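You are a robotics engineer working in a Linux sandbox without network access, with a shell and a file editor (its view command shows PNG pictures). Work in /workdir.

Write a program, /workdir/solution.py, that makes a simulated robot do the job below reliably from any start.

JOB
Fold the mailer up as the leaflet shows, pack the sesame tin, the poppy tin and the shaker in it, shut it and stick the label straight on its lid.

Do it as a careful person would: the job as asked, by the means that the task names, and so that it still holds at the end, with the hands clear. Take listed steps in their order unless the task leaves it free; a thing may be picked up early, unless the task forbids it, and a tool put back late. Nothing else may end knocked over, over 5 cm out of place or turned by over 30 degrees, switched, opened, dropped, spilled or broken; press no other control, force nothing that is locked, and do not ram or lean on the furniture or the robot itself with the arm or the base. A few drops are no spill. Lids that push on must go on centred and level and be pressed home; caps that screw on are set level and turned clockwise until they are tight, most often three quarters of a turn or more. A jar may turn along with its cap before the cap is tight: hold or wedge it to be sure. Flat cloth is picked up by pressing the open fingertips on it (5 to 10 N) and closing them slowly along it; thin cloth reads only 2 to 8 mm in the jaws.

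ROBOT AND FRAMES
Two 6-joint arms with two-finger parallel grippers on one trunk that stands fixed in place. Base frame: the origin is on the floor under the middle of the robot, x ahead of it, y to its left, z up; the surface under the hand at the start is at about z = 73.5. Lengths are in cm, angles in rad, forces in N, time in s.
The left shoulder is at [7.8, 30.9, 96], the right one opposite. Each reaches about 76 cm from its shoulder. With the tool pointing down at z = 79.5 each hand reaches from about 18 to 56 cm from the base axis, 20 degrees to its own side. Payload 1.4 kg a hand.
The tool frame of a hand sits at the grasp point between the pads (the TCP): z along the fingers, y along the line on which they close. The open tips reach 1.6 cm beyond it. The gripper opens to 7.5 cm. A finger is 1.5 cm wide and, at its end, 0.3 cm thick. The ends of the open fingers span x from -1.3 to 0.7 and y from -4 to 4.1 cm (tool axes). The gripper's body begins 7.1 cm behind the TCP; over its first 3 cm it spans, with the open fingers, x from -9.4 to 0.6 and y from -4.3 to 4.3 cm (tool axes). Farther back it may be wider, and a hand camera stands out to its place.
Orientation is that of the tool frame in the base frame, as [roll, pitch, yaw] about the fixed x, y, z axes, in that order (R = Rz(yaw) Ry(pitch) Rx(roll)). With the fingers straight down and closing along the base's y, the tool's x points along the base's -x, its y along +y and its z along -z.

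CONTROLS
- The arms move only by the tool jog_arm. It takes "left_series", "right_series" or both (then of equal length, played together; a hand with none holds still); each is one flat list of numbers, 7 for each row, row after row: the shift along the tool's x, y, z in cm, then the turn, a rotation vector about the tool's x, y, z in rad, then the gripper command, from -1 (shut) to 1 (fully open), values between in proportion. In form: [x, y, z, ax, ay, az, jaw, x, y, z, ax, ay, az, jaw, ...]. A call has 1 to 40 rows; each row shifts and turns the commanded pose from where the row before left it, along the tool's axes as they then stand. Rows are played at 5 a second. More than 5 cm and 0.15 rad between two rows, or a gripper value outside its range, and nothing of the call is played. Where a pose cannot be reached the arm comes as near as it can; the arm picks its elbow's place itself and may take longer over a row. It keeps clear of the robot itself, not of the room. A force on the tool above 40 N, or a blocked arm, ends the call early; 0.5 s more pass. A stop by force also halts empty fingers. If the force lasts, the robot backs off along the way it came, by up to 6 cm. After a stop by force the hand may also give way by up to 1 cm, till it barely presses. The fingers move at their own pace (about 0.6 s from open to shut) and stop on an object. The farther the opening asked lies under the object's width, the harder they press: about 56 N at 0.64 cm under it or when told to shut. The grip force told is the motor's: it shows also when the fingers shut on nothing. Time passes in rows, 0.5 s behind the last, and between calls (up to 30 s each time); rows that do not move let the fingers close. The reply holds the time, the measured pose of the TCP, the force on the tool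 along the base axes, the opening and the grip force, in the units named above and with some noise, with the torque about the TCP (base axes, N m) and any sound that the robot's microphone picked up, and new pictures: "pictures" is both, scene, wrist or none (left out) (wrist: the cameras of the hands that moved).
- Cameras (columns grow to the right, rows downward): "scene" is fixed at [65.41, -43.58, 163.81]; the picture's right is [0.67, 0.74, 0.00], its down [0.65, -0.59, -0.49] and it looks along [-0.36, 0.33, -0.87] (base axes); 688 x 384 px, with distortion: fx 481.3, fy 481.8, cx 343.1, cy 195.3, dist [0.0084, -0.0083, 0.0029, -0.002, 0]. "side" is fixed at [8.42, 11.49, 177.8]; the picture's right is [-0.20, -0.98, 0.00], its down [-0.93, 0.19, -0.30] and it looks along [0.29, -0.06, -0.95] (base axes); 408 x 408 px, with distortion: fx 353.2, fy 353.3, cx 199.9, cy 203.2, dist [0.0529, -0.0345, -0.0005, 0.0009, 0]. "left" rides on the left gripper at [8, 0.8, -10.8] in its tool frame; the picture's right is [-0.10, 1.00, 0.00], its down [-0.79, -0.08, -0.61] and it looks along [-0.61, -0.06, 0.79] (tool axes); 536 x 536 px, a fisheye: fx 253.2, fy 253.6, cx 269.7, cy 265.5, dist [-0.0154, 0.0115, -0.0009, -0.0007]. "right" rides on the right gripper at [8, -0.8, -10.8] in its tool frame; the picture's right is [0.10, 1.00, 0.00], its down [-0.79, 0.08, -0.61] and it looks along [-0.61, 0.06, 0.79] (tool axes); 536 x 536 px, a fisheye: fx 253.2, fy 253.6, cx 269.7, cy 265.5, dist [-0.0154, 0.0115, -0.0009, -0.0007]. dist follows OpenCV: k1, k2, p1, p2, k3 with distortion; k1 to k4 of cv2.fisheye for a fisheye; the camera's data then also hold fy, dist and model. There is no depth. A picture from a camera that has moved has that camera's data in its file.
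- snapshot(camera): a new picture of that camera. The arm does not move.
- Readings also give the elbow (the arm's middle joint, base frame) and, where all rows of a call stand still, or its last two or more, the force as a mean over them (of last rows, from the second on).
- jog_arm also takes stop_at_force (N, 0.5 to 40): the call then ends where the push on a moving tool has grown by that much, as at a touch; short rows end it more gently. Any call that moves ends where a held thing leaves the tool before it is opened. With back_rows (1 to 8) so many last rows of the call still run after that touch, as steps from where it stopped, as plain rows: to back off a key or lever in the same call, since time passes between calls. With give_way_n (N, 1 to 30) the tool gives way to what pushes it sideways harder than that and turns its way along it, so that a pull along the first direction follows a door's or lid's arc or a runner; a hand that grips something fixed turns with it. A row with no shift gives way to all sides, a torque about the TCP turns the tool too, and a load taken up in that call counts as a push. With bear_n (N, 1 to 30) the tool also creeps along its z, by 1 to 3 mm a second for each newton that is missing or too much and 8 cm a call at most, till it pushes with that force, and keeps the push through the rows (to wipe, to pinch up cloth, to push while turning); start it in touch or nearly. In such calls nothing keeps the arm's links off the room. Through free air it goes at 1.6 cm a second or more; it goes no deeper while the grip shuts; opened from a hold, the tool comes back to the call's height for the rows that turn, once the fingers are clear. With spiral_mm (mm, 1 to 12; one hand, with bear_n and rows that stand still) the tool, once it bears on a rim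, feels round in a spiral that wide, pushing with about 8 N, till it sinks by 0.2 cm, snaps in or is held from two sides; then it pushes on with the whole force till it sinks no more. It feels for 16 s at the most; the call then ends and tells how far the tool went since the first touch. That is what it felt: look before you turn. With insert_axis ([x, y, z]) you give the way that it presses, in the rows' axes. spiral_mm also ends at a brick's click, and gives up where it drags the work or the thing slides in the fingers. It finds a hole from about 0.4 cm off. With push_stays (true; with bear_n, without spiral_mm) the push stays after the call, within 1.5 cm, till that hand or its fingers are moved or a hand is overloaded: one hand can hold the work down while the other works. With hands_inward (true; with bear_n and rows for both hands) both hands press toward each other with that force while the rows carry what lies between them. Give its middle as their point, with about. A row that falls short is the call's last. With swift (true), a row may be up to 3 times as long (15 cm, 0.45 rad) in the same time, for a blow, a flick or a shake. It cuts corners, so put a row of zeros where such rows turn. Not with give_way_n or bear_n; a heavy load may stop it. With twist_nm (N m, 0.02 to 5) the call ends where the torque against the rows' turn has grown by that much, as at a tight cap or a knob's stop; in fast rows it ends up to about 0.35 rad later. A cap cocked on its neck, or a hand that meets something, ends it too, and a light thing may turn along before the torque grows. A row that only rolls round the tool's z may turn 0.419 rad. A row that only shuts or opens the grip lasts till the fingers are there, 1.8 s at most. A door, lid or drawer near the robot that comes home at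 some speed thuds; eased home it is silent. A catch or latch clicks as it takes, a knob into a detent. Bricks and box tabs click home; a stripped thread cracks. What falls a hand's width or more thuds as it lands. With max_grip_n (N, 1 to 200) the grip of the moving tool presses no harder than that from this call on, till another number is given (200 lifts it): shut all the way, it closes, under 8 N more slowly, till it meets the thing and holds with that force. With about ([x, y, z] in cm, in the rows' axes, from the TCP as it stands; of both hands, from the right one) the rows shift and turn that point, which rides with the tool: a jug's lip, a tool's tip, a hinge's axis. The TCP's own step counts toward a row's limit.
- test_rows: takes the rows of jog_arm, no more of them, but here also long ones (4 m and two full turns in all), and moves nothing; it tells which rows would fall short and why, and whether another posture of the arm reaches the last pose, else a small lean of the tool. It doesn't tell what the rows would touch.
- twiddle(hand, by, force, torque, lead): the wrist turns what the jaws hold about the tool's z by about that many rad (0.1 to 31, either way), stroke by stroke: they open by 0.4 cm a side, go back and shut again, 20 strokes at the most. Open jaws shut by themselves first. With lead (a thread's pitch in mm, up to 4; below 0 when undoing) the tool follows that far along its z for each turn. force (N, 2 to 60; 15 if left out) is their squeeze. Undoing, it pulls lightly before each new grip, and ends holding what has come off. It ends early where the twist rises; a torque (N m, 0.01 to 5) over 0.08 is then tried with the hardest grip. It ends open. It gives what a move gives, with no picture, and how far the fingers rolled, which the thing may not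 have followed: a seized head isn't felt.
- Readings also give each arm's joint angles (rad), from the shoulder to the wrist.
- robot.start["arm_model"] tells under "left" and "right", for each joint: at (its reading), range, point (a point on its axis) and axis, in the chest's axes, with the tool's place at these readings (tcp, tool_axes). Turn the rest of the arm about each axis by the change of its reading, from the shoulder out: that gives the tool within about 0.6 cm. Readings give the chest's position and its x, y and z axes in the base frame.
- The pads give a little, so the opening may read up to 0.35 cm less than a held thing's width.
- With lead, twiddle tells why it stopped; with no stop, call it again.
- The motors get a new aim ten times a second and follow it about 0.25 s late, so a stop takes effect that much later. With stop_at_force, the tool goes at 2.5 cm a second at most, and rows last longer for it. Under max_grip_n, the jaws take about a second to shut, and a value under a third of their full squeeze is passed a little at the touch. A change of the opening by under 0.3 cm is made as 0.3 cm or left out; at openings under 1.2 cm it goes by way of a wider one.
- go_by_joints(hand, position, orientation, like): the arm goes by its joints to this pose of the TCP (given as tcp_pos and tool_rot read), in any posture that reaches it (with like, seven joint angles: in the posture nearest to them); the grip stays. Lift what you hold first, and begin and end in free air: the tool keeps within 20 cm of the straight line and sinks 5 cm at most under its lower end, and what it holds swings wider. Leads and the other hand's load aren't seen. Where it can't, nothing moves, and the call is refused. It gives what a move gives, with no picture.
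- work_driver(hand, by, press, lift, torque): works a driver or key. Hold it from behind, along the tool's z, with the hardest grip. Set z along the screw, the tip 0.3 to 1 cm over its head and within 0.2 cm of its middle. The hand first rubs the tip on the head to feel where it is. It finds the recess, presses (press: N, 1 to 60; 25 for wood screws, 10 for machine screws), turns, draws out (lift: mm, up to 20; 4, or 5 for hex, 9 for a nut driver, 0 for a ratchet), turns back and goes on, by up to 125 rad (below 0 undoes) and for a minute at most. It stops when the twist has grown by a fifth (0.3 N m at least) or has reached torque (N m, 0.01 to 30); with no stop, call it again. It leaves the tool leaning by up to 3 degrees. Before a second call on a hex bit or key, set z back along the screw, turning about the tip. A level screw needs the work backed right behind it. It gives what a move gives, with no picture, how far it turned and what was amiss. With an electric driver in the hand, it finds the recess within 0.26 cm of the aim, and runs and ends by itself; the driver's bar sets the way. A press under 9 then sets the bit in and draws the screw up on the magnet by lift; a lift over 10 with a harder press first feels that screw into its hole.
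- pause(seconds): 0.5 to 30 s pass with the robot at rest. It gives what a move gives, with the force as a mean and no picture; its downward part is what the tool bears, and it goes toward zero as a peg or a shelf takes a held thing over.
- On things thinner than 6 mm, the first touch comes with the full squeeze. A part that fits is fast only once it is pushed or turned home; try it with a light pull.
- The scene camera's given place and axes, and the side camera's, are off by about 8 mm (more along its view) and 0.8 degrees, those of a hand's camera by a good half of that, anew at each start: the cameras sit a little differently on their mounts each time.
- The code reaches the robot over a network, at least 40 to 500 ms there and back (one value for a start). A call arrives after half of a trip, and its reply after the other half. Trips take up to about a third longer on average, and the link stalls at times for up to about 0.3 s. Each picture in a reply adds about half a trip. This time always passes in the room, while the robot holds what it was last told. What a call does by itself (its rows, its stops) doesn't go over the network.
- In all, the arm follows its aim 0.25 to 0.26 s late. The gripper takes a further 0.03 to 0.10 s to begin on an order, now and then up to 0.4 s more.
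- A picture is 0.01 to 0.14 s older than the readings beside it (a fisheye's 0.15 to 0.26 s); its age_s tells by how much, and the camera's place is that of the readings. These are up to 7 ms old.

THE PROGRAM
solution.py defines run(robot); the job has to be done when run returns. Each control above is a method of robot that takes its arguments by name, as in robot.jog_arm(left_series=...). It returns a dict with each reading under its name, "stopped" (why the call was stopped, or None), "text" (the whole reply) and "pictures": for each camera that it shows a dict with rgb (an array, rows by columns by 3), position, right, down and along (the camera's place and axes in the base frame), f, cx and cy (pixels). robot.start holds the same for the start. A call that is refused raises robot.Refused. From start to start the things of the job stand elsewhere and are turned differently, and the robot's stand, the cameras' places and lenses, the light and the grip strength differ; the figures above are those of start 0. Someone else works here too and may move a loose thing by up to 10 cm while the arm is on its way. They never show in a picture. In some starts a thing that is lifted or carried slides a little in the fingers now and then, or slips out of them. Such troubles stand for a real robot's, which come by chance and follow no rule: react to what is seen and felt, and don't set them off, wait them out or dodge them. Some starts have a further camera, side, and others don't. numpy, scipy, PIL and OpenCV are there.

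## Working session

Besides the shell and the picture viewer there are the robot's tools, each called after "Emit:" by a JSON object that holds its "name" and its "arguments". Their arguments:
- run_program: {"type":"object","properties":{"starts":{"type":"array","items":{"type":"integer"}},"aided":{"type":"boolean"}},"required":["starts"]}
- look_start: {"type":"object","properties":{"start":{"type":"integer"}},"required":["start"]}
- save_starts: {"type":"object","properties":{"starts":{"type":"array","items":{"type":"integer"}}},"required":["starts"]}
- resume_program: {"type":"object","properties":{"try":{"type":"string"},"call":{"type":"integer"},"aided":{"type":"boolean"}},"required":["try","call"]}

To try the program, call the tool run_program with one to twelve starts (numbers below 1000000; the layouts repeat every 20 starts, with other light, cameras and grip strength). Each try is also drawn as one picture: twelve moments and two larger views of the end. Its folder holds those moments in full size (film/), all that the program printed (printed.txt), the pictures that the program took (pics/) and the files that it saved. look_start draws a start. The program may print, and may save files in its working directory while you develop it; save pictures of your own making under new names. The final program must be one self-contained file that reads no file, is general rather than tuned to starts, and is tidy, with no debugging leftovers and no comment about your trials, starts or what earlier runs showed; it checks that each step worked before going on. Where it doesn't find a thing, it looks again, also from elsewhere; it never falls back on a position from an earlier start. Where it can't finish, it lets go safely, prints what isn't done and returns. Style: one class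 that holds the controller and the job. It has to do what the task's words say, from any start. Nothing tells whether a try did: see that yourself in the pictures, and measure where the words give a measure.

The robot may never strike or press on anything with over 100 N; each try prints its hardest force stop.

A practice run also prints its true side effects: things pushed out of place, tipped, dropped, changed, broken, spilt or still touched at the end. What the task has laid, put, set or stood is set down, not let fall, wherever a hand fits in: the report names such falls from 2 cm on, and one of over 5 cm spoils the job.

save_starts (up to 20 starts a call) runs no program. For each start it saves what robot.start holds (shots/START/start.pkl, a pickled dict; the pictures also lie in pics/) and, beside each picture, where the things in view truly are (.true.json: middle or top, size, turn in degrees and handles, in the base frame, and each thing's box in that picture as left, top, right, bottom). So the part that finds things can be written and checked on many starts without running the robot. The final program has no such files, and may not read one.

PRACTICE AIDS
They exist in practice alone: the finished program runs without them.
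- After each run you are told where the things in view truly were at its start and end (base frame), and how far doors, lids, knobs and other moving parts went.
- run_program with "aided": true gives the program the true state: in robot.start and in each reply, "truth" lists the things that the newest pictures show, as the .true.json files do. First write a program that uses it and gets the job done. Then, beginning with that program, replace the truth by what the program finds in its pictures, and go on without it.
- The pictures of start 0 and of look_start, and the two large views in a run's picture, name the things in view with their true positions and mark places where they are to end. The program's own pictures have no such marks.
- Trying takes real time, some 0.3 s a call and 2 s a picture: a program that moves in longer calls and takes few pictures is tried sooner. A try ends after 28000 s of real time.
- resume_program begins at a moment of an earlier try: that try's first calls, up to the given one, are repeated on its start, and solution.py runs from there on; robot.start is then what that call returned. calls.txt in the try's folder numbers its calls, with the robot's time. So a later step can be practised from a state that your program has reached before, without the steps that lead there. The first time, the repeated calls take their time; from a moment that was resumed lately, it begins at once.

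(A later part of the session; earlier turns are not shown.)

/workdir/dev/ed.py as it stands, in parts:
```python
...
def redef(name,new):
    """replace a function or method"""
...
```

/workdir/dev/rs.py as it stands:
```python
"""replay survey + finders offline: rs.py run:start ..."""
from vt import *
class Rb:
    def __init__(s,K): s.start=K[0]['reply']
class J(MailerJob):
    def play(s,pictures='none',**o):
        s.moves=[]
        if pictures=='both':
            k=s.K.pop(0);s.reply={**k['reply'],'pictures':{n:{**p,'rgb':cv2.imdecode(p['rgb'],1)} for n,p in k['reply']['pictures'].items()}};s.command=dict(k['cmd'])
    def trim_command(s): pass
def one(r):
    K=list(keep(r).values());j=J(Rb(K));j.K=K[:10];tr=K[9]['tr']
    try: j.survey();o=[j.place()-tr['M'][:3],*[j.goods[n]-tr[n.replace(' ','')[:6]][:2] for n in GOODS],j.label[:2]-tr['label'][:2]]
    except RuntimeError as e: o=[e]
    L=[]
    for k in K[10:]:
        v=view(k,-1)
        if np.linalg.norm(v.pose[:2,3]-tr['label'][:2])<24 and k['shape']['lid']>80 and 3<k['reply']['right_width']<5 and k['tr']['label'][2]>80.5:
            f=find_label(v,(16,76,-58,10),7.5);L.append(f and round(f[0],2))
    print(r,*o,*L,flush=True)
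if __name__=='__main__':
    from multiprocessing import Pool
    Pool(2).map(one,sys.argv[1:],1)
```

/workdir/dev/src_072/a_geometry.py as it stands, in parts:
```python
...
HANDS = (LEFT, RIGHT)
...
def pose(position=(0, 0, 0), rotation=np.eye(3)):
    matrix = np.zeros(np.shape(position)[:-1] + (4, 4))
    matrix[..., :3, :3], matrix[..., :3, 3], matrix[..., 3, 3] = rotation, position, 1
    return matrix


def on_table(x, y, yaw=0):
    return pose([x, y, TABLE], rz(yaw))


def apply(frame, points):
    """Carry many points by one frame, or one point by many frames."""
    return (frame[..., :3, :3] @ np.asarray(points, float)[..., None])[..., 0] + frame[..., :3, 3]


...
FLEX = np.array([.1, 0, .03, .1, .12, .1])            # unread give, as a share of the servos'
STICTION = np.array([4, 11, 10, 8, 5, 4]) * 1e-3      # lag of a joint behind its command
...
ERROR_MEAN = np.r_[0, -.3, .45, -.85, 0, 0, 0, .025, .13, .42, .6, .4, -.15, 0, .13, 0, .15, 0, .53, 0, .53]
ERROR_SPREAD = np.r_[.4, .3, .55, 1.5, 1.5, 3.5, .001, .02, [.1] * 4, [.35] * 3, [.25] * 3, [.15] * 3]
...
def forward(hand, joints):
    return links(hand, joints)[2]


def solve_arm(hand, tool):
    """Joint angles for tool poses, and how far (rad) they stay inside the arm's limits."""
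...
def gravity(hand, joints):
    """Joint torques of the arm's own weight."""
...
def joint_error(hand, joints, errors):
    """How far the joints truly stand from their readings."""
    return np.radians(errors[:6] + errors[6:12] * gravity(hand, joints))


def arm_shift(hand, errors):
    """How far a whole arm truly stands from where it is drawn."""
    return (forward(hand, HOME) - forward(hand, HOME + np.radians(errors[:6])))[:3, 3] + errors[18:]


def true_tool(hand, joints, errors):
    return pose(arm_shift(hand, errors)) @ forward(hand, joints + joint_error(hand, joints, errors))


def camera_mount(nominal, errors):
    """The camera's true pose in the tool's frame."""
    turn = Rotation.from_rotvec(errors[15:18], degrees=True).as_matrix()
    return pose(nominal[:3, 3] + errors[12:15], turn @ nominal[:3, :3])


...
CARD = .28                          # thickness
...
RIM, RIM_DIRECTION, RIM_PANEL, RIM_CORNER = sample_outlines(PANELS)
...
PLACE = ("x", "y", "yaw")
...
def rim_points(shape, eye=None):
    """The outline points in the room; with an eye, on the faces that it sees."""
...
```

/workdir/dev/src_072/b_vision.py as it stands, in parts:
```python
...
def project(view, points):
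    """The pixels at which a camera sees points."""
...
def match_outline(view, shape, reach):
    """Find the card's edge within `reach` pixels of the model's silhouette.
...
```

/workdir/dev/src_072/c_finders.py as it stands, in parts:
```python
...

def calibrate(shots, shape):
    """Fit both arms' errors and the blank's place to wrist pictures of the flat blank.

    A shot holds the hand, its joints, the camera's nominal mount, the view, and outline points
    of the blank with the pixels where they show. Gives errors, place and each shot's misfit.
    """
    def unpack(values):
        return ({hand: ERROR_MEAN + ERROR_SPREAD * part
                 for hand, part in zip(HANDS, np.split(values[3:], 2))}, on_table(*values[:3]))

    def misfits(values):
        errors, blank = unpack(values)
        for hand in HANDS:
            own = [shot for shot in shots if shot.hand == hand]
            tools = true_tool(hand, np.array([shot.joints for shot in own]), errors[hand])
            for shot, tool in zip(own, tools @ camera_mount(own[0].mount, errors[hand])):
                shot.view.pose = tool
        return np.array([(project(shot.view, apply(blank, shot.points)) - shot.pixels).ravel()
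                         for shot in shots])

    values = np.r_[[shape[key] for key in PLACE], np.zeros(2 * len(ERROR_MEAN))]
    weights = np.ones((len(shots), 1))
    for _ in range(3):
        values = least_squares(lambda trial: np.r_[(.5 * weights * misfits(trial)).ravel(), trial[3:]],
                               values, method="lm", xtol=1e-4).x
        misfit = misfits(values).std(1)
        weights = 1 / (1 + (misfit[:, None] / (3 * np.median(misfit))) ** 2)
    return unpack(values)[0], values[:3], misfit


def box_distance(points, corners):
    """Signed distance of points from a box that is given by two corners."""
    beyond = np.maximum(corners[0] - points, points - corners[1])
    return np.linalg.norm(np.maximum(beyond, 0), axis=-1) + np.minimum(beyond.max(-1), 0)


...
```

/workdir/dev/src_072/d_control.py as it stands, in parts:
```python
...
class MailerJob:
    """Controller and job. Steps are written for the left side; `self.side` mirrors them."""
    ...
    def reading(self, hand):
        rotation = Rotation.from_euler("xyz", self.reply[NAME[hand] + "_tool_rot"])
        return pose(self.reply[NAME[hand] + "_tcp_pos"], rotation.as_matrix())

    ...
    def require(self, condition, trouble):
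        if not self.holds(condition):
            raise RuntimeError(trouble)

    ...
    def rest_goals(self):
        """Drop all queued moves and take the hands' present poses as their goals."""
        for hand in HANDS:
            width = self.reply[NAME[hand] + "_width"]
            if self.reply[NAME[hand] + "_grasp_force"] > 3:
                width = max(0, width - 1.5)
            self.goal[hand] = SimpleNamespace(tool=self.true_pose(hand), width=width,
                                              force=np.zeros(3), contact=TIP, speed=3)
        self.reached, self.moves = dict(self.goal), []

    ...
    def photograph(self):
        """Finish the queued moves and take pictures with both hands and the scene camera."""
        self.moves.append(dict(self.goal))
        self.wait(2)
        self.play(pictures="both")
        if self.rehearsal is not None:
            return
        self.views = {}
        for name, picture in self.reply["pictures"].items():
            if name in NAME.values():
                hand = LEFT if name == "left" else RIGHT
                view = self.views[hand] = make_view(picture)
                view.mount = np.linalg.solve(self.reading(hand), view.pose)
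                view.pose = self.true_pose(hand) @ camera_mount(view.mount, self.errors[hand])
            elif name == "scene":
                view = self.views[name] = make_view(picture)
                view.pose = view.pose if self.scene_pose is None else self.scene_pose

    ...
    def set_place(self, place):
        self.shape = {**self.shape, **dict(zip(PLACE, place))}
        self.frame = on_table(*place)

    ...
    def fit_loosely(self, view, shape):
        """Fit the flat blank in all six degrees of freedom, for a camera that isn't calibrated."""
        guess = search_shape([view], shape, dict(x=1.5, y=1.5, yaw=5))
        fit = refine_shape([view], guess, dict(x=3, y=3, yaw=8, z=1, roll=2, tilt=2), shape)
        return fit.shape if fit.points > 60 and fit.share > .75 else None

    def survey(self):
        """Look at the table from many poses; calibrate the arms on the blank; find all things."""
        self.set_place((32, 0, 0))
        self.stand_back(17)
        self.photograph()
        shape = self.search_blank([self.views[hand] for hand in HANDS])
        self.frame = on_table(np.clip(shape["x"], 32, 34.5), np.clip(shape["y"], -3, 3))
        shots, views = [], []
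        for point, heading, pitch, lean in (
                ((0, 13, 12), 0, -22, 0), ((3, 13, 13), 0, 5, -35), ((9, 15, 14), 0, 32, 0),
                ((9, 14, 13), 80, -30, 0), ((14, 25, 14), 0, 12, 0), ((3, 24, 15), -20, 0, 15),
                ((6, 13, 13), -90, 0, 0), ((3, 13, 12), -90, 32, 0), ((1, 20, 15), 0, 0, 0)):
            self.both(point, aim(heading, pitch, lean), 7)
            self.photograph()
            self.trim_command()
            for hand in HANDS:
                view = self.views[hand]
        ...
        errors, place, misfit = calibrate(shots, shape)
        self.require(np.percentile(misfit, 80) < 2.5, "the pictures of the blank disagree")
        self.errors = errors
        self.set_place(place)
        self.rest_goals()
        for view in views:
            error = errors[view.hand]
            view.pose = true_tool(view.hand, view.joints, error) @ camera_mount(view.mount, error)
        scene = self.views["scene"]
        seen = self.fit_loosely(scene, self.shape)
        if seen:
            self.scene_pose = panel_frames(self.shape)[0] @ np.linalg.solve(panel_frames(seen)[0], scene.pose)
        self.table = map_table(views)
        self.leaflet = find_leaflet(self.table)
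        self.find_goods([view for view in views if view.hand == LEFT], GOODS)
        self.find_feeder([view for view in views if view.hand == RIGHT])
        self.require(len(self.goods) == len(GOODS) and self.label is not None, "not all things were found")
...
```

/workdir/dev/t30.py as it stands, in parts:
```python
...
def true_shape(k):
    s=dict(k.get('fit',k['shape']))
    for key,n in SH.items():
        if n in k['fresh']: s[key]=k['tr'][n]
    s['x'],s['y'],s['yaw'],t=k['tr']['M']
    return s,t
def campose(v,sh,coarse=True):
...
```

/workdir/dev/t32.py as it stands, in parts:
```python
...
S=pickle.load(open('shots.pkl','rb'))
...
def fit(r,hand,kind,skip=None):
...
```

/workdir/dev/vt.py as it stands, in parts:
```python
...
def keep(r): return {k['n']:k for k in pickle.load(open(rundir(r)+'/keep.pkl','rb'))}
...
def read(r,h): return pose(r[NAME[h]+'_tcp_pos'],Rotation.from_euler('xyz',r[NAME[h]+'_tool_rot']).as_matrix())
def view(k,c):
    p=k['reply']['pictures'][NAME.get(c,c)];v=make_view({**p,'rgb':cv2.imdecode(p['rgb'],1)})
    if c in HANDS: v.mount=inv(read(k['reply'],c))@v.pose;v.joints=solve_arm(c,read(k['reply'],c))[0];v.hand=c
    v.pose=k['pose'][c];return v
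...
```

```bash
cd /workdir/dev; cat > t34.py <<'E'
from t32 import *
np.set_printoptions(precision=1,suppress=True,linewidth=220)
for r,hand in (('072:83',-1),('072:91',-1),('072:94',1),('072:87',1)):
    v,m,c=fit(r,hand,'none');e=ERROR_MEAN+ERROR_SPREAD*v[:21];print(r,hand,v[:21])
    o=S[r];blank=on_table(*o['true'][:3])
    for s,mm in zip([s for s in o['shots'] if s.hand==hand],m):
        def mis(d):
            s.view.pose=pose(arm_shift(hand,e))@forward(hand,s.joints+joint_error(hand,s.joints,e)+np.radians(d))@camera_mount(s.mount,e)
            return (project(s.view,apply(blank,s.points))-s.pixels).ravel()
        d=least_squares(lambda d:np.r_[mis(d),.1*d],np.zeros(6)).x
        print('  q',np.degrees(s.joints).round(),'g',gravity(hand,s.joints)[1:],'mis %.1f'%mm,'d',d,'tot',d+np.degrees(joint_error(hand,s.joints,e)))
E
OMP_NUM_THREADS=1 python3 t34.py
```

```text
072:83 -1 [ 1.1 -0.6  1.7  2.5  0.6  0.3  0.   0.5  2.1  0.8 -0.2  0.   1.4 -0.8 -1.2 -1.4 -1.9 -0.1  0.1 -1.6  0.4]
  q [21. 39. 86. 76. 82. 19.] g [ 8.5  3.8 -0.4  0.1 -0. ] mis 1.4 d [ 0.1 -0.8  0.6 -0.2  0.4  0.8] tot [ 0.6 -1.   3.3  2.4  1.4  1.8]
  q [ 23.   6. 123.  21. 102.  20.] g [ 5.8  5.1  0.9 -0.1  0. ] mis 2.5 d [ -0.4  -1.1   7.  -10.7  -0.   -2.4] tot [ 0.1 -1.4 10.2 -7.4  0.9 -1.4]
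  q [  0.  30. 101.  55.  61.  79.] g [7.8 4.  0.  0.3 0. ] mis 1.6 d [-0.4 -2.1  3.3 -2.5 -0.7 -0.3] tot [ 0.  -2.3  6.1  0.3  0.5  0.7]
  q [ 3. 28. 90. 50. 91.  3.] g [ 8.4  4.9  0.5 -0.   0. ] mis 2.2 d [-0.2 -6.2 10.8 -9.7 -0.6 -0.7] tot [ 0.2 -6.4 13.9 -6.6  0.4  0.3]
  q [ 16.  14. 109.  57. 105.  -4.] g [ 6.3  4.5  0.2 -0.1 -0. ] mis 1.7 d [ 1.1 -2.9  2.9 -1.4  1.1  2.1] tot [ 1.6 -3.2  5.8  1.5  2.   3.1]
  q [ 30.  24.  98.  57.  90. -60.] g [ 7.6  4.5  0.2 -0.  -0. ] mis 1.4 d [ 0.6 -1.2  1.8 -1.4  0.8  1. ] tot [ 1.1 -1.4  4.7  1.5  1.7  2. ]
  q [ 13.  13. 109.  58.  90.  13.] g [ 6.2  4.5  0.2 -0.  -0. ] mis 1.3 d [ 0.9 -2.6  2.1 -1.   0.5  1.2] tot [ 1.4 -2.9  5.   1.9  1.5  2.3]
072:91 -1 [-0.6 -1.1  1.4  1.6 -1.   0.4  0.  -0.2  1.2  0.5 -0.2  0.   1.3  0.8 -0.5 -0.9 -0.2 -0.1  1.3  0.2 -0.9]
  q [29. 44. 78. 78. 80. 27.] g [ 9.1  4.  -0.4  0.1  0. ] mis 1.7 d [ 0.1 -1.5  1.5 -0.7  0.5  0.9] tot [-0.2 -2.   3.7  0.7 -1.   2.4]
  q [ 16.  16. 119.  29.  59.  23.] g [ 6.5  4.5  0.6  0.3 -0. ] mis 1.1 d [-0.2 -1.5  1.9 -1.7 -0.2 -0.1] tot [-0.5 -2.   4.2  0.1 -1.6  1.5]
  q [ 32.  12. 115.  24. 107.  28.] g [ 6.6  5.1  0.9 -0.1 -0. ] mis 1.6 d [ 0.8 -1.5  5.6 -7.3  1.2 -0.3] tot [ 0.6 -2.   8.  -5.4 -0.4  1.3]
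  q [ 10.  30. 101.  49.  60.  89.] g [ 8.   4.2  0.2  0.3 -0. ] mis 1.2 d [-0.  -0.9  0.8 -0.3  0.   0. ] tot [-0.2 -1.4  3.   1.2 -1.4  1.6]
  q [11. 30. 87. 52. 92. 11.] g [ 8.6  4.9  0.5 -0.   0. ] mis 1.0 d [ 0.7 -4.7  7.3 -5.6  0.7  1.2] tot [ 0.5 -5.1  9.7 -3.9 -0.9  2.8]
  q [ 26.  20. 102.  60. 105.   6.] g [ 7.   4.5  0.1 -0.1  0. ] mis 1.1 d [ 2.1 -2.4  1.7  0.   1.9  2.7] tot [ 1.8 -2.9  4.   1.6  0.3  4.3]
  q [ 38.  31.  87.  61.  90. -53.] g [ 8.5  4.6  0.2 -0.  -0. ] mis 1.1 d [ 0.7 -0.2 -0.3  0.7  1.   0.9] tot [ 0.4 -0.7  2.   2.3 -0.6  2.4]
  q [ 26.  12. 119.  33.  62. -60.] g [6.2 4.6 0.6 0.3 0. ] mis 1.9 d [ 0.9 -0.4  0.2 -0.2  0.6  0.2] tot [ 0.6 -0.9  2.5  1.6 -0.8  1.8]
  q [ 23.  17. 103.  60.  90.  23.] g [ 6.7  4.5  0.2 -0.  -0. ] mis 1.2 d [ 2.5 -4.3  3.9 -2.2  2.3  3. ] tot [ 2.3 -4.8  6.2 -0.6  0.7  4.6]
072:94 1 [-0.  -1.   0.9  2.1 -1.3 -2.3  0.   0.   0.4  1.2 -0.4  0.  -1.1 -0.5  2.3  1.8 -1.3  0.4  1.7  1.2 -0.6]
  q [24. 40. 84. 77. 81. 22.] g [ 8.7  3.9 -0.4  0.1 -0. ] mis 1.0 d [-0.  -1.9  2.4 -1.6  0.3  0.3] tot [-0.  -2.3  4.   0.4 -1.6 -7.6]
  q [  9.  14. 120.  33.  57.  15.] g [ 6.3  4.4  0.5  0.3 -0. ] mis 0.7 d [ 0.2  0.9 -1.4  1.3  0.2  0.1] tot [ 0.2  0.5  0.3  3.8 -1.5 -7.9]
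  q [ 26.   8. 121.  21. 103.  22.] g [ 6.1  5.1  0.9 -0.1 -0. ] mis 2.1 d [ 0.4 -2.5  7.2 -8.9  0.3 -0.7] tot [ 0.4 -2.9  9.  -6.1 -1.7 -8.7]
  q [  4.  30. 101.  53.  60.  83.] g [7.8 4.1 0.1 0.3 0. ] mis 0.5 d [-0.1  1.3 -1.4  1.1 -0.3 -0.5] tot [-0.1  0.9  0.2  3.4 -2.1 -8.5]
  q [ 6. 28. 89. 51. 91.  6.] g [ 8.4  4.9  0.5 -0.   0. ] mis 1.4 d [-0.1 -4.9  7.7 -5.9 -0.4  0. ] tot [-0.1 -5.2  9.5 -3.4 -2.3 -8. ]
  q [ 19.  16. 106.  58. 105.  -1.] g [ 6.5  4.5  0.2 -0.1  0. ] mis 1.6 d [ 2.2 -6.7  6.1 -2.6  2.1  3.3] tot [ 2.2 -7.1  7.8 -0.3  0.1 -4.7]
  q [ 33.  26.  95.  58.  90. -57.] g [ 7.8  4.5  0.2 -0.  -0. ] mis 1.4 d [ 0.8 -1.9  2.3 -1.5  1.2  1.2] tot [ 0.8 -2.3  4.1  0.8 -0.7 -6.8]
  q [ 19.  10. 121.  37.  60. -67.] g [5.8 4.5 0.5 0.3 0. ] mis 0.7 d [ 0.2  0.5 -0.4  0.1 -0.   0. ] tot [ 0.1  0.   1.4  2.6 -1.8 -7.9]
  q [ 16.  14. 107.  59.  90.  16.] g [ 6.4  4.5  0.2 -0.  -0. ] mis 1.2 d [ 0.7 -3.5  3.5 -2.   0.4  0.7] tot [ 0.7 -3.9  5.2  0.3 -1.5 -7.3]
072:87 1 [ 2.8  0.8 -0.4 -1.8  1.8 -0.5  0.   1.1 -1.5 -0.3  0.1  0.  -0.9 -0.2  0.   0.9  0.3  0.1 -0.1  0.1 -0.2]
  q [29. 44. 77. 79. 80. 27.] g [ 9.2  4.  -0.4  0.1  0. ] mis 1.5 d [ 0.1  2.  -3.1  1.9  0.3 -0.4] tot [ 1.2  2.4 -2.9 -1.8  3.1 -2.3]
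  q [ 16.  15. 119.  28.  58.  23.] g [6.5 4.5 0.6 0.3 0. ] mis 1.4 d [ 0.3  1.4 -2.5  2.5  0.2 -0.2] tot [ 1.4  1.6 -2.3 -0.9  3.2 -2.1]
  q [ 32.  12. 116.  24. 106.  28.] g [ 6.6  5.1  0.9 -0.1 -0. ] mis 1.9 d [-0.4  2.1 -6.6  8.1 -0.6  2.3] tot [ 0.7  2.4 -6.4  4.9  2.1  0.4]
  q [ 10.  30. 101.  49.  60.  89.] g [ 7.9  4.2  0.2  0.3 -0. ] mis 1.0 d [-0.   1.1 -1.2  0.7 -0.2  0.2] tot [ 1.1  1.4 -1.  -2.8  2.8 -1.8]
  q [11. 29. 88. 51. 92. 11.] g [ 8.6  4.9  0.5 -0.   0. ] mis 1.1 d [-2.   4.5 -6.4  4.6 -2.6 -1.6] tot [-0.9  4.9 -6.2  1.2  0.1 -3.5]
  q [ 26.  19. 102.  60. 105.   6.] g [ 7.   4.5  0.1 -0.1 -0. ] mis 1.1 d [-1.4  1.5 -2.1  1.4 -1.3 -1.7] tot [-0.3  1.8 -2.  -2.2  1.3 -3.6]
  q [ 38.  31.  87.  61.  90. -52.] g [ 8.5  4.6  0.2 -0.  -0. ] mis 1.3 d [-0.9  0.3  0.1 -0.4 -1.2 -1.2] tot [ 0.2  0.6  0.2 -3.9  1.6 -3.1]
  q [ 26.  12. 119.  33.  62. -60.] g [6.2 4.6 0.6 0.3 0. ] mis 1.5 d [-0.6  0.6 -0.2 -0.  -0.8 -0.8] tot [ 0.5  0.9 -0.1 -3.4  2.1 -2.8]
  q [ 23.  17. 103.  60.  90.  23.] g [ 6.7  4.5  0.2 -0.  -0. ] mis 1.3 d [-1.2  3.1 -4.5  3.6 -1.3 -1.5] tot [-0.1  3.3 -4.3  0.   1.4 -3.4]
```

```bash
cd /workdir/dev; cat > t35.py <<'E'
from vt import *
S=pickle.load(open('shots.pkl','rb'))
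def fit(r,hand,mask):
    o=S[r];shots=[s for s in o['shots'] if s.hand==hand];blank=on_table(*o['true'][:3]);q=np.array([s.joints for s in shots])
    def mis(v):
        e=ERROR_MEAN+ERROR_SPREAD*v[:21];x=v[21:]*mask
        tools=true_tool(hand,q,e)@camera_mount(shots[0].mount,e);out=[]
        for s,t in zip(shots,tools):
            w=SimpleNamespace(pose=t,fisheye=True,focal=s.view.focal*(1+.01*x[0])*[1,1+.01*x[4]],centre=s.view.centre+3*x[1:3],dist=s.view.dist+[.02*x[3],0,0,0])
            out.append((project(w,apply(blank,s.points))-s.pixels).ravel())
        return np.array(out)
    v=least_squares(lambda v:np.r_[.5*mis(v).ravel(),v],np.zeros(26),method='lm',xtol=1e-4)
    return v.x,mis(v.x).std(1),2*v.cost
if __name__=='__main__':
 for r,h in (('072:83',-1),('072:91',-1),('072:94',1),('068:35',-1),('072:87',1),('072:84',1)):
    s=[s for s in S[r]['shots'] if s.hand==h][0];print(r,h,s.view.focal,s.view.centre,s.view.dist*100,s.mount[:3,3])
    print('   ',*['%d %s'%(f[2],f[0][21:].round(1)) for m in ([1,0,0,0,0],[0,1,1,0,0],[1,0,0,1,0],[1,1,1,1,1]) for f in [fit(r,h,np.array(m))]])
E
OMP_NUM_THREADS=1 python3 t35.py
```

```text
072:83 -1 [253.2 253.6] [269.7 265.5] [-1.54  1.15 -0.09 -0.07] [  8.04  -0.8  -10.67]
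    223 [-0.8  0.   0.   0.   0. ] 222 [ 0.   0.2 -0.8  0.   0. ] 216 [-1.8  0.   0.   0.6  0. ] 209 [-1.8 -0.  -0.7  0.5 -0.7]
072:91 -1 [253.2 253.6] [269.7 265.5] [-1.54  1.15 -0.09 -0.07] [  7.9   -0.73 -10.76]
    158 [0.4 0.  0.  0.  0. ] 159 [ 0.  -0.  -0.3  0.   0. ] 150 [-0.5  0.   0.   0.5  0. ] 146 [-0.5 -0.3  0.   0.6 -0.5]
072:94 1 [253.2 253.6] [269.7 265.5] [-1.54  1.15 -0.09 -0.07] [  8.07   0.79 -10.84]
    176 [0.1 0.  0.  0.  0. ] 174 [ 0.   0.1 -0.4  0.   0. ] 171 [-0.5  0.   0.   0.3  0. ] 165 [-0.5  0.5 -0.3  0.4 -0.7]
068:35 -1 [253.2 253.6] [269.7 265.5] [-1.54  1.15 -0.09 -0.07] [  8.01  -0.83 -10.69]
    167 [-0.6  0.   0.   0.   0. ] 163 [ 0.  -0.8  0.7  0.   0. ] 154 [ 0.3  0.   0.  -0.6  0. ] 151 [ 0.4 -0.6  0.3 -0.6  0.1]
072:87 1 [253.2 253.6] [269.7 265.5] [-1.54  1.15 -0.09 -0.07] [  8.01   0.82 -10.81]
    175 [-0.1  0.   0.   0.   0. ] 174 [ 0.   0.5 -0.   0.   0. ] 165 [ 0.8  0.   0.  -0.5  0. ] 162 [ 0.8  0.5 -0.4 -0.5 -0.2]
072:84 1 [253.2 253.6] [269.7 265.5] [-1.54  1.15 -0.09 -0.07] [  7.96   0.79 -10.85]
    42 [-0.5  0.   0.   0.   0. ] 42 [ 0.  -0.4  0.2  0.   0. ] 41 [-0.3  0.   0.  -0.1  0. ] 39 [-0.3 -0.5 -0.  -0.2  0.1]
```

```bash
cd /workdir/dev; sed -n '60,150p' src/b_vision.py; cat harness.py | head -120
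```

```text
def coverage(views, shape):
    """How many coarse pixels of card a shape covers, less those of background."""
    points = rim_points(shape)
    return sum(np.vdot(view.coarse, silhouette((project(view, points) - 1) / 3, view.coarse.shape))
               for view in views)


def search_shape(views, shape, spread):
    """Coarse fit: change the values named in `spread` till the model covers the card best."""
    def score(trial):
        return coverage(views, trial) - 2 * sum(((trial[key] - shape[key]) / spread[key]) ** 2
                                                for key in spread)

    best, top = shape, score(shape)
    for stride in (2, 1, .5, .25, .12):
        improved = True
        while improved:
            improved = False
            for key in spread:
                for sign in (1, -1):
                    trial = {**best, key: best[key] + sign * stride * spread[key]}
                    value = score(trial)
                    if value > top + 1:
                        best, top, improved = trial, value, True
                        break
    return best


def match_outline(view, shape, reach):
    """Find the card's edge within `reach` pixels of the model's silhouette.

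    Gives the matched outline points, their outward normals in the picture, the offsets along
    these, and how many points could have been matched.
    """
    points = rim_points(shape, view.pose[:3, 3])
    pixels = project(view, points)
    along = np.einsum("nij,nj->ni", panel_frames(shape)[RIM_PANEL, :3, :3], RIM_DIRECTION)
    normals = (project(view, points + .01 * along) - pixels) @ [[0, 1], [-1, 0]]
    normals /= np.linalg.norm(normals, axis=1, keepdims=True) + 1e-12
    cover = pick(silhouette(pixels, view.card.shape),
                 pixels[:, None] + np.array([-4, -2, 2, 4])[:, None] * normals[:, None])
    outward = cover @ [.5, .5, -.5, -.5]
    normals *= np.sign(outward)[:, None]
    steps = np.arange(-reach - 3, reach + 4)
    lines = pick(view.card, pixels[:, None] + steps[:, None] * normals[:, None])
    split = np.argmax((np.cumsum(lines, 1) - .05 * abs(steps))[:, 2:-3], 1) + 2
    near = np.take_along_axis(lines, split[:, None] + np.arange(-2, 4), 1)
    across = steps[split, None] + np.arange(-5, 5)
    tint = pick(view.rgb, pixels[:, None] + across[..., None] * normals[:, None]) @ [1, -2, 1]
    inside, outside = tint[:, :2].mean(1), tint[:, -2:].mean(1)
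    filled = (tint[:, 2:-2].mean(1) - outside) / np.maximum(inside - outside, 5)
    offsets = steps[split] - 3.5 + 6 * np.clip(filled, 0, 1)
    visible = (abs(outward) > .9) & ~RIM_CORNER
    found = visible & (near[:, :2].mean(1) > .5) & (near[:, 4:].mean(1) < -.5)
    open_to_view = visible & (lines[:, reach:reach + 7] != 0).all(1)
    return np.flatnonzero(found), normals[found], offsets[found], np.sum(open_to_view | found)


def refine_shape(views, shape, spread, expected):
    """Fine fit of the values named in `spread` to the card's edges.

    Gives the shape, the uncertainty of each value, and the number and share of outline points
    that agree with the pictures.
    """
    keys = list(spread)
    prior = np.array([spread[key] ** -2. for key in keys])
    for reach in (16, 12, 8, 6, 4, 4, 3, 3):
        normal = np.diag(prior)
        pull = prior * [expected[key] - shape[key] for key in keys]
        points = rim_points(shape)
        moved = np.array([rim_points({**shape, key: shape[key] + .01}) for key in keys])
        agreeing = total = 0
        for view in views:
            index, normals, offsets, count = match_outline(view, shape, reach)
            slope = np.sum((project(view, moved[:, index]) - project(view, points[index]))
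                           * normals, 2) / .01
            weight = .2 / (1 + (offsets / (reach / 3)) ** 2)
            normal += slope * weight @ slope.T
            pull += slope * weight @ offsets
            agreeing, total = agreeing + len(index), total + count
        change = np.linalg.solve(normal, pull)
        shape = {**shape, **{key: shape[key] + step for key, step in zip(keys, change)}}
    doubt = dict(zip(keys, np.sqrt(np.diag(np.linalg.inv(normal)))))
    return SimpleNamespace(shape=shape, doubt=doubt, points=agreeing, share=agreeing / max(total, 1))




# ======== practice harness ========
import pickle,time,traceback,base64,zlib
np.set_printoptions(precision=1,suppress=True,linewidth=220)
TN={'front':'front wall','back':'back wall','lid':'lid','flap':'tuck flap',**{(k,s):NAME[s]+' '+n for s in HANDS for k,n in(('front ear',)*2,('back ear',)*2,('outer','outer wall'),('top','wall top'),('inner','inner wall'),('wing','lid wing'))}}
SH={k:''.join(w[0] for w in n.split()).upper() for k,n in TN.items()}
class Dev(MailerJob):
    def __init__(s,robot):
        super().__init__(robot);s.n=0;s.k=0;s.tr={};s._f=open('log.txt','w');s._keep=[];s._calls=[];s._mem={};s._t=time.time()
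        s.note(robot.start)
    def log(s,*a): print(*a,file=s._f,flush=True)
    def note(s,r):
        A={}
        for t in r.get('truth') or []:
            if t['name']=='mailer': A['M']=(*t['centre'][:2],(t['yaw']+270)%360-180,t['tilt'])
            elif 'now' in t: A[''.join(w[0] for w in t['name'].split()[1:]).upper()]=int(round(t['now']))
            elif 'centre' in t: A[t['name'].replace(' ','')[:6]]=(*t['centre'],*([t['yaw']+90] if 'label' in t['name'] else []),t['tilt'])
        o=[f'{k}={v}'.replace(' ','').replace('.0,',',').replace('.0)',')') for k,v in sorted(A.items()) if np.max(abs(np.subtract(s.tr.get('_'+k,0),v)))>(1.5 if np.isscalar(v) else .15) and not s.tr.update({'_'+k:v})];s.tr.update(A);s.fresh=set(A);return o
    def send(s,series,**k):
        super().send(series,**k);s.n+=1;r=s.reply
        tag=[f.name for f in traceback.extract_stack() if f.name not in('send','play','photograph')][-1]
        extra=[l.replace('out of reach, approached as far as the arm can','SHORT')[:110] for l in r['text'].split('\n') if l and not l.startswith(('left_','right_','chest','time','stops so')) and 'allow' not in l]
        o=[]
        if r['stopped']: extra+=[str(r[NAME[h]+'_wrist_force']) for h in series]
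        for h in series:
            g=s.reached[h];I=np.linalg.inv(s.frame);p=apply(I@s.true_pose(h),g.contact);o+=[NAME[h][0],p,'e',p-apply(I@g.tool,g.contact),'w',round(r[NAME[h]+'_width'],1)]
        s._calls.append({h:(s.command[h],s.reading(h),s.lag[h],s.reached[h].force,r[NAME[h]+'_width']) for h in series})
        s.log(s.n,tag,*(['!!']+extra if extra else []),*o,*s.note(r))
    def to(s,*a,together=False,**k):
        if FINE and not together and s.moves and s.rehearsal is None and any(f.name in FINE for f in traceback.extract_stack()): s.play(pictures='both' if 'pics' in FINE else 'none')
        super().to(*a,together=together,**k)
    def photograph(s):
        super().photograph()
        if s.rehearsal is None: s._keep.append(dict(n=s.n,shape=dict(s.shape),tr=dict(s.tr),fresh=s.fresh,pose={k:v.pose for k,v in s.views.items()},cmd=dict(s.command),reply={**s.reply,'pictures':{k:{**p,'rgb':cv2.imencode('.jpg',p['rgb'],[1,97])[1]} for k,p in s.reply['pictures'].items()}}))
    def measure(s,spread,guesses=({},)):
        f=super().measure(spread,guesses);s._keep[-1].update(fit=f.shape,spread=spread,guesses=guesses);p=np.array([f.shape[k] for k in PLACE])
        s.log('  SEE',f.points,round(f.share,2),p,*(['err',p-s.tr['M'][:3]] if 'M' in s.fresh else []),*[f"{SH.get(k,k)}={f.shape[k]:.0f}~{f.doubt[k]:.0f}/{s.tr.get(SH.get(k),'')}{'' if SH.get(k) in s.fresh else '?'}" for k in spread if spread[k]>5 or abs(f.shape[k]-s.shape[k])>5]);return f
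    def best_place(s,script,usual):
        c,p=super().best_place(script,usual);s.log('  PLACE',p,round(c,1),np.minimum(9,s.margins(script,on_table(*p)@np.linalg.inv(script.frame))[0]));return c,p
    def survey(s):
        super().survey();s.log('  CAL',s.errors[1],s.errors[-1]);s.log('  FOUND',s.place(),*s.goods.values(),s.label,s.leaflet[:2,3],round(bearing(s.leaflet[:,0])),s.scene_pose is not None,'TRUE',*[s.tr.get(k,())[:n] for k,n in(('M',3),('sesame',2),('poppyt',2),('shaker',2),('label',4))])
    def find_feeder(s,views):
        r=super().find_feeder(views)
        if r and len(views)==1: s.log('  SEE label',s.label,s.tr.get('label'))
        return r
    def label_is_on(s):
        s.log('  SEE label',*[np.array(find_label(s.views[h],around(s.place(),14),WALL)) for h in HANDS],s.tr.get('label'));return super().label_is_on()
    def guarded(s,what,action,*a):
        def act(*a):
            try: action(*a);s.play()
            except RuntimeError as e: s.log('  FAIL',what,e);raise
        return super().guarded(what,act,*a)
    def run(s):
        try:
            S=s.steps()
            while s.k<min(len(S),UNTIL):
                what,step=S[s.k];s._mem[s.n]=pickle.dumps({k:v for k,v in s.__dict__.items() if k[0]!='_' and k not in('robot','reply','views')})
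                s.log('==',s.k,what,'call',s.n,'t',round(s.reply['time']),round(time.time()-s._t));step();s.k+=1
            s.log('== END',s.n,round(s.reply['time']),round(time.time()-s._t))
        except RuntimeError as e: s.log('== GAVE UP',e)
        except Exception: s.log('== CRASH',traceback.format_exc()[-1500:])
        finally: pickle.dump(s._calls,open('calls.pkl','wb'));pickle.dump(s._keep,open('keep.pkl','wb'));pickle.dump(s._mem,open('mem.pkl','wb'))
def run(robot):
    d=Dev(robot)
    global UNTIL
    if RESUME and robot.start['time']>5:
        UNTIL,b=RESUME[min(RESUME,key=lambda t:abs(t-robot.start['time']))];d.__dict__.update(pickle.loads(zlib.decompress(base64.b64decode(b))))
    d.run()
RESUME={};UNTIL=99;FINE=()
```

```bash
cd /workdir/dev; cat ed.py; cat > p.py <<'E'
from ed import *
redef('calibrate','''def calibrate(shots, shape):
    """Fit both arms' errors and the blank's place to wrist pictures of the flat blank.

    A shot holds a view and outline points of the blank, with the pixels and normals of the
    edges on which they show. Gives the errors, the place and each shot's misfit.
    """
    def unpack(values):
        return ({hand: ERROR_MEAN + ERROR_SPREAD * part
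                 for hand, part in zip(HANDS, np.split(values[3:], 2))}, on_table(*values[:3]))

    def misfits(values):
        errors, blank = unpack(values)
        place_cameras([shot.view for shot in shots], errors)
        return np.array([np.sum((project(shot.view, apply(blank, shot.points)) - shot.pixels) * shot.normals, 1)
                         for shot in shots])

    values = np.r_[[shape[key] for key in PLACE], np.zeros(2 * len(ERROR_MEAN))]
    weights = 1
    for _ in range(3):
        values = least_squares(lambda trial: np.r_[(.4 * weights * misfits(trial)).ravel(), trial[3:]],
                               values, method="lm", xtol=1e-4).x
        offsets = misfits(values)
        misfit = np.sqrt(np.mean(offsets ** 2, 1))
        weights = 1 / (1 + (np.maximum(abs(offsets), misfit[:, None]) / (3 * np.median(misfit))) ** 2)
    return unpack(values)[0], values[:3], misfit


def place_cameras(views, errors):
    """Give the wrist pictures of free hands the camera poses that follow from the arms' errors."""
    for hand in HANDS:
        own = [view for view in views if view.hand == hand]
        tools = true_tool(hand, np.array([view.joints for view in own]), errors[hand])
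        for view, camera in zip(own, tools @ camera_mount(own[0].mount, errors[hand])):
            view.pose = camera
''')
s=open('src/d_control.py').read()
a=s.index("            for hand in HANDS:\n                view = self.views[hand]\n                views.append(view)");b=s.index('        scene = self.views["scene"]')
s=s[:a]+'''            views += [self.views[hand] for hand in HANDS]
        self.set_place([shape[key] for key in PLACE])
        self.calibrate_arms(views)
        self.require(self.calibrate_arms(views) < 2.5, "the pictures of the blank disagree")
'''+s[b:]
s=s.replace("        shots, views = [], []\n","        views = []\n")
s=s.replace("                view.mount = np.linalg.solve(self.reading(hand), view.pose)\n","                view.hand, view.joints = hand, solve_arm(hand, self.reading(hand))[0]\n                view.mount = np.linalg.solve(self.reading(hand), view.pose)\n")
s=s.replace('''    def survey(self):''','''    def calibrate_arms(self, views):
        """Learn the arms' errors and the blank's place from wrist pictures; give the misfit."""
        shots = []
        for view in views:
            seen = self.fit_loosely(view, self.shape)
            if seen:
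                index, normals, offsets, _ = match_outline(view, seen, 4)
                pixels = project(view, rim_points(seen, view.pose[:3, 3])[index]) + offsets[:, None] * normals
                some = np.linspace(0, len(index) - 1, 60).astype(int)
                shots.append(SimpleNamespace(view=view, points=RIM[index[some]] + CARD * Z,
                                             pixels=pixels[some], normals=normals[some]))
        self.require(all(sum(shot.view.hand == hand for shot in shots) >= 4 for hand in HANDS),
                     "the blank wasn't seen well enough")
        self.errors, place, misfit = calibrate(shots, self.shape)
        place_cameras(views, self.errors)
        self.set_place(place)
        self.rest_goals()
        return np.percentile(misfit, 80)

    def survey(self):''')
s=s.replace("dict(x=3, y=3, yaw=8, z=1, roll=2, tilt=2)","dict(x=3, y=3, yaw=8, z=1.5, roll=4, tilt=4)")
open('src/d_control.py','w').write(s)
E
python3 p.py; cp shots.pkl shots_old.pkl
cat > t31.py <<'E'
"""collect survey shots for many runs"""
from vt import *
import rs
def one(r):
    K=list(keep(r).values());j=rs.J(rs.Rb(K));j.K=K[:10];out={};G=MailerJob.survey.__globals__;t=time.time()
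    old=calibrate
    def cal(shots,shape):
        res=old(shots,shape);f='res' in out;out['shots']=shots;out['shape']=shape;out['res']=res
        if f: raise KeyError
        return res
    G['calibrate']=cal
    try: j.survey()
    except KeyError: pass
    G['calibrate']=old
    for s in out['shots']:
        v=s.view;s.view=SimpleNamespace(**{k:x for k,x in vars(v).items() if not(isinstance(x,np.ndarray) and x.size>100)})
    out['true']=K[9]['tr']['M']
    print(r,out['res'][1]-out['true'][:3],(10*out['res'][2]).round().astype(int),round(time.time()-t),flush=True)
    return r,out
if __name__=='__main__':
    from multiprocessing import Pool
    R=[d.split('/')[-1].replace('_start',':') for p in ('072','068') for d in sorted(glob.glob(f'/workdir/runs/{p}_*'))]
    pickle.dump(dict(Pool(2).map(one,R,1)),open('shots.pkl','wb'))
E
OMP_NUM_THREADS=1 python3 t31.py
```

```text
import glob
def sub(old,new,count=1):
    hits=[p for p in glob.glob('/workdir/dev/src/*.py')+['/workdir/dev/harness.py'] if old in open(p).read()]
    assert len(hits)==1,(hits,old[:80]);s=open(hits[0]).read();assert s.count(old)==count,(s.count(old),old[:80]);open(hits[0],'w').write(s.replace(old,new))
def redef(name,new):
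    """replace a function or method"""
    import re
    for p in glob.glob('/workdir/dev/src/*.py'):
        s=open(p).read();m=re.search(r'^( *)def '+name+r'\(',s,re.M)
        if m:
            e=re.search(r'\n\n+ {0,%d}\S'%len(m[1]),s[m.start():]);end=m.start()+e.start() if e else len(s.rstrip())
            open(p,'w').write(s[:m.start()]+new.strip('\n')+s[end:] if new.strip() else s[:m.start()]+s[end:].lstrip('\n'));return
    raise KeyError(name)
072:83 [-0.03  0.11 -0.15] [14 17  6  6  5  6  7  6  7 10  5  9  7  7  7  8 10  8] 7
072:82 [ 0.16 -0.05 -0.3 ] [17 15  5  5  6  6  5  5  6  7  8  5 10  8  7  5  7  9] 7
072:84 [ 0.08  0.02 -0.08] [12 10  4  6  6  6  8  7  7  7  5  4  6  7  7  8  7  9] 6
072:86 [-0.03 -0.01 -0.1 ] [13 10  6  8 10  7  6  8  8  9  5  6  7  7  7  8  8  7] 6
072:88 [-0.08  0.01 -0.17] [18 19  5  7  8  7  5  8  8  8  5  6 11 10  6  8  8 10] 6
072:87 [ 0.14 -0.11  0.68] [10 17  5  7  6  8  8  7  5  8  5  6  9 11  6  8  7  6] 7
072:90 [ 0.13 -0.09  0.33] [16 13  7  5  6  5  8  6  8  6  6  4  7  6  7  8  9  9] 6
072:89 [-0.06 -0.07  0.04] [10 12  6  7  6  6  8  7  7  9  5  7  8 14  8  8  6 12] 7
072:91 [-0.08 -0.13 -0.37] [13 10  6 10  9  6  6  7  8  9  8  6  7  6  8  8  9  7] 6
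072:92 [0.07 0.05 0.57] [12 16  6  7  6  7  6  6  7  8  6  7  8  9  6  7  6 13] 7
072:94 [-0.12 -0.14  0.19] [ 9 10  7  6  9  8  8  8 12  8 10  6  7  7  7  7  8 11] 7
072:97 [ 0.   -0.05  0.49] [10 12  6  5  5  6  7  6  7  7  4  5  6  7  7 10  8 10] 7
068:35 [ 0.11  0.04 -0.11] [12 16  5  8  6  6  6 11  8  6  5  6 10 10  8  7  8  6] 8
068:43 [-0.02  0.09 -0.1 ] [12 11  6  6  5  7  7  8  7  9  5 11  7  5  8  8  9  9] 8
068:60 [ 0.03 -0.11  0.34] [14 12  7  6  6  7  6  8  7  8  4  6  9  9 10  8  8  6] 7
068:61 [-0.05  0.12  0.28] [14 10  6  6  9  8  8  7  9  9  5  6  9  8  8 10  7 11] 6
068:62 [ 0.1  -0.06 -0.23] [14 13  8  7  6  9  6  7  8  6  7  9 10  6  7  6  8  9] 6
068:63 [-0.02  0.11 -0.16] [12 14  5  5  6  8  6  9  6  9  4  5  7  6  8  8  8  7] 7
068:70 [ 0.1  -0.13  0.35] [19 13  7  5  7  6  7  9  8  6  8  5  9  7  8  8  8  8] 6
068:65 [ 0.03 -0.   -0.04] [14 13  5  6  6  7  7  7  8  9  5  6  9  9 10  6  9  8] 7
068:71 [-0.06 -0.08 -0.35] [13  8  6  6  9  6  8  7  8  7  8  6  7  6  8  7  8  9] 6
068:73 [-0.   -0.02 -0.34] [ 8 10  6  5  5  6  6  6  7  8  5  6  6  7  7  8  7 10] 6
068:78 [ 0.    0.02 -0.26] [13 12  6  7  5  7  5  7  9  8  4  5  7  7  8 11  9  7] 6
068:79 [ 0.04  0.11 -0.1 ] [14 11  7  6  6  5  8  5  8  6  5  5  7  7  7 11  8  8] 6
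```

```bash
cd /workdir/dev; cat > t36.py <<'E'
from t30 import *
S=pickle.load(open('shots.pkl','rb'));O=pickle.load(open('shots_old.pkl','rb'))
seen={int(r.split(':')[1])%20:r for r in S}
E=np.array([(S[r]['res'][0][h]-ERROR_MEAN)/ERROR_SPREAD for r in seen.values() for h in HANDS])
print(len(seen),'\nmean',E.mean(0),'\nstd ',E.std(0),'\nmax ',abs(E).max(0))
def one(r):
    out=[]
    for k in list(keep(r).values())[10:]:
        if k.get('spread',{}).get('back')==8 or k['shape']['front']==138:
            sh,t=true_shape(k)
            if t>1: continue
            v=view(k,-1);row=[r,k['n']]
            for D in (O,S):
                e=D[r]['res'][0][-1];q=v.joints;st=solve_arm(-1,k['cmd'][-1])[0]-q
                v.pose=true_tool(-1,q-FLEX*(st-np.clip(st,-STICTION,STICTION)),e)@camera_mount(v.mount,e);row+=[campose(v,sh)[0]]
            print(*row);break
for r in ('072:83','068:63','068:43','072:84','072:89','072:91','072:94','068:35','072:87'): one(r)
E
OMP_NUM_THREADS=1 python3 t36.py
```

```text
19 
mean [ 0.1 -0.4  0.5 -0.2  0.1 -0.   0.  -0.1  0.2  0.1 -0.   0.   0.6  0.1 -0.5 -0.  -0.   0.   0.   0.  -0. ] 
std  [0.7 0.3 0.5 1.3 0.9 0.8 0.  0.3 0.4 0.2 0.1 0.  1.1 0.7 1.4 0.9 0.7 0.1 0.3 0.7 0.3] 
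max  [1.5 1.1 1.3 4.1 1.9 2.3 0.  0.8 1.4 0.5 0.3 0.  2.3 1.3 3.2 3.2 2.  0.4 0.7 1.5 0.5]
072:83 56 [ 0.3  0.1 -0.3  0.2  0.5 -0.8] [-0.2  0.1 -0.3  0.4  0.2 -0.6]
068:63 59 [-0.  -0.2  0.2 -0.1  0.9 -0.6] [-0.3 -0.   0.   0.2  0.7 -0.2]
068:43 55 [-0.1 -1.   0.1 -0.4  0.  -0.3] [-0.3 -1.1 -0.1  0.  -0.3  0.2]
072:84 52 [-0.3 -0.1  0.2 -0.   0.4  0.1] [-0.3 -0.1  0.2 -0.1  0.5  0.1]
072:89 58 [-0.   0.1  0.1 -0.2 -0.2  0. ] [-0.1  0.1  0.1 -0.3 -0.2  0.1]
072:91 59 [ 0.2  0.2 -0.1 -0.5 -0.  -0.4] [-0.1  0.1  0.2 -0.2 -0.4 -0. ]
072:94 55 [ 0.3  0.2 -0.2 -0.   0.5 -0.4] [ 0.1  0.2 -0.   0.1  0.3 -0.1]
068:35 65 [-0.1  0.2  0.2 -0.2 -0.5  0.2] [-0.   0.1 -0.1 -0.4 -0.   0.1]
072:87 58 [0. 0. 0. 0. 0. 0.] [-0.5  0.1 -0.2  0.1 -0.   0.3]
```

```bash
cd /workdir/dev; cat > t37.py <<'E'
from vt import *
S=pickle.load(open('shots.pkl','rb'))
seen={int(r.split(':')[1])%20:r for r in S}
E=np.array([(S[r]['res'][0][h]-ERROR_MEAN)/ERROR_SPREAD*np.r_[1,1,1,1,1,1,[1]*6,1,h,1,h,1,h,1,h,1] for r in seen.values() for h in HANDS])
N='o1 o2 o3 o4 o5 o6 b1 b2 b3 b4 b5 b6 cx cy cz rx ry rz sx sy sz'.split()
C=np.corrcoef(E.T+1e-9*np.random.rand(*E.T.shape))
for i in (0,1,2,3,4,5,12,13,14,15,16):
    print(N[i],[f'{N[j]} {C[i,j]:.2f}' for j in range(21) if j!=i and abs(C[i,j])>.55])
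for a,b in (('072:83','068:63'),('068:43','068:63'),('072:91','068:71'),('072:90','068:70'),('072:82','068:62')):
    for h in HANDS: print(a,b,h,*[S[r]['res'][0][h][[0,1,2,3,4,5,12,13,14,15,16]].round(1) for r in (a,b)])
E
python3 t37.py
```

```text
o1 ['o5 0.92', 'sx -0.61', 'sy 0.66']
o2 ['o4 0.68', 'b2 0.83']
o3 ['o4 0.74', 'b3 0.68', 'b4 0.56']
o4 ['o2 0.68', 'o3 0.74', 'b3 0.87']
o5 ['o1 0.92', 'sx -0.66']
o6 []
cx ['cz -0.67']
cy ['rz -0.74']
cz ['b5 -0.69', 'cx -0.67']
rx ['rz 0.58']
ry []
072:83 068:63 1 [-0.1 -0.5  0.4 -3.6 -1.7 -0.9  0.2  0.5 -0.4 -0.1  0.5] [-0.1 -0.5  0.3 -3.5 -1.6 -1.  -0.2  0.3  0.6 -0.1  0. ]
072:83 068:63 -1 [ 0.1 -0.2  1.2  4.2  0.5  0.7 -0.1 -0.1 -0.2 -0.2  0.2] [-0.  -0.2  1.2  4.1  0.5  1.  -0.  -0.1  0.4  0.1  0.2]
068:43 068:63 1 [-0.1 -0.4  0.4 -3.6 -1.7 -1.6 -0.1  0.   0.2 -0.1  0.4] [-0.1 -0.5  0.3 -3.5 -1.6 -1.  -0.2  0.3  0.6 -0.1  0. ]
068:43 068:63 -1 [ 0.1 -0.2  1.1  4.2  0.4  1.2  0.2  0.  -0.  -0.4  0.1] [-0.  -0.2  1.2  4.1  0.5  1.  -0.  -0.1  0.4  0.1  0.2]
072:91 068:71 1 [ 0.1 -0.5  0.6 -2.7  0.5  0.   0.1 -0.  -0.6  0.2 -0.1] [ 0.  -0.5  0.5 -2.6  0.6  0.5  0.3  0.1 -0.7 -0.   0.3]
072:91 068:71 -1 [-0.5 -0.2  0.9  2.4 -1.7  1.8  0.2  0.2 -0.1 -0.3  0.3] [-0.5 -0.2  1.   2.1 -1.6  1.3  0.4 -0.2 -0.  -0.   0.1]
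072:90 068:70 1 [-0.1 -0.5  0.9 -0.8  0.7 -2.3  0.4  0.5 -0.  -0.4  0.1] [-0.1 -0.5  0.9 -0.8  0.6 -2.9  0.6  0.2 -1.   0.   0. ]
072:90 068:70 -1 [ 0.1 -0.6  0.5 -3.  -0.3  5.2  0.  -0.3 -0.5 -0.3 -0.1] [ 0.  -0.5  0.5 -3.  -0.2  5.2 -0.6  0.   0.5 -0.  -0. ]
072:82 068:62 1 [-0.2 -0.4  0.9 -1.6 -1.1 -1.4  0.2  0.2 -0.3  0.2 -0. ] [-0.1 -0.4  0.9 -1.7 -1.3 -1.8 -0.5 -0.3  0.   0.5 -0. ]
072:82 068:62 -1 [ 0.3 -0.4  0.4 -2.8  2.3 -3.7  0.3 -0.1 -0.3 -0.  -0. ] [ 0.4 -0.4  0.5 -3.   2.4 -4.3 -0.1 -0.2 -0.1 -0.1  0.1]
```

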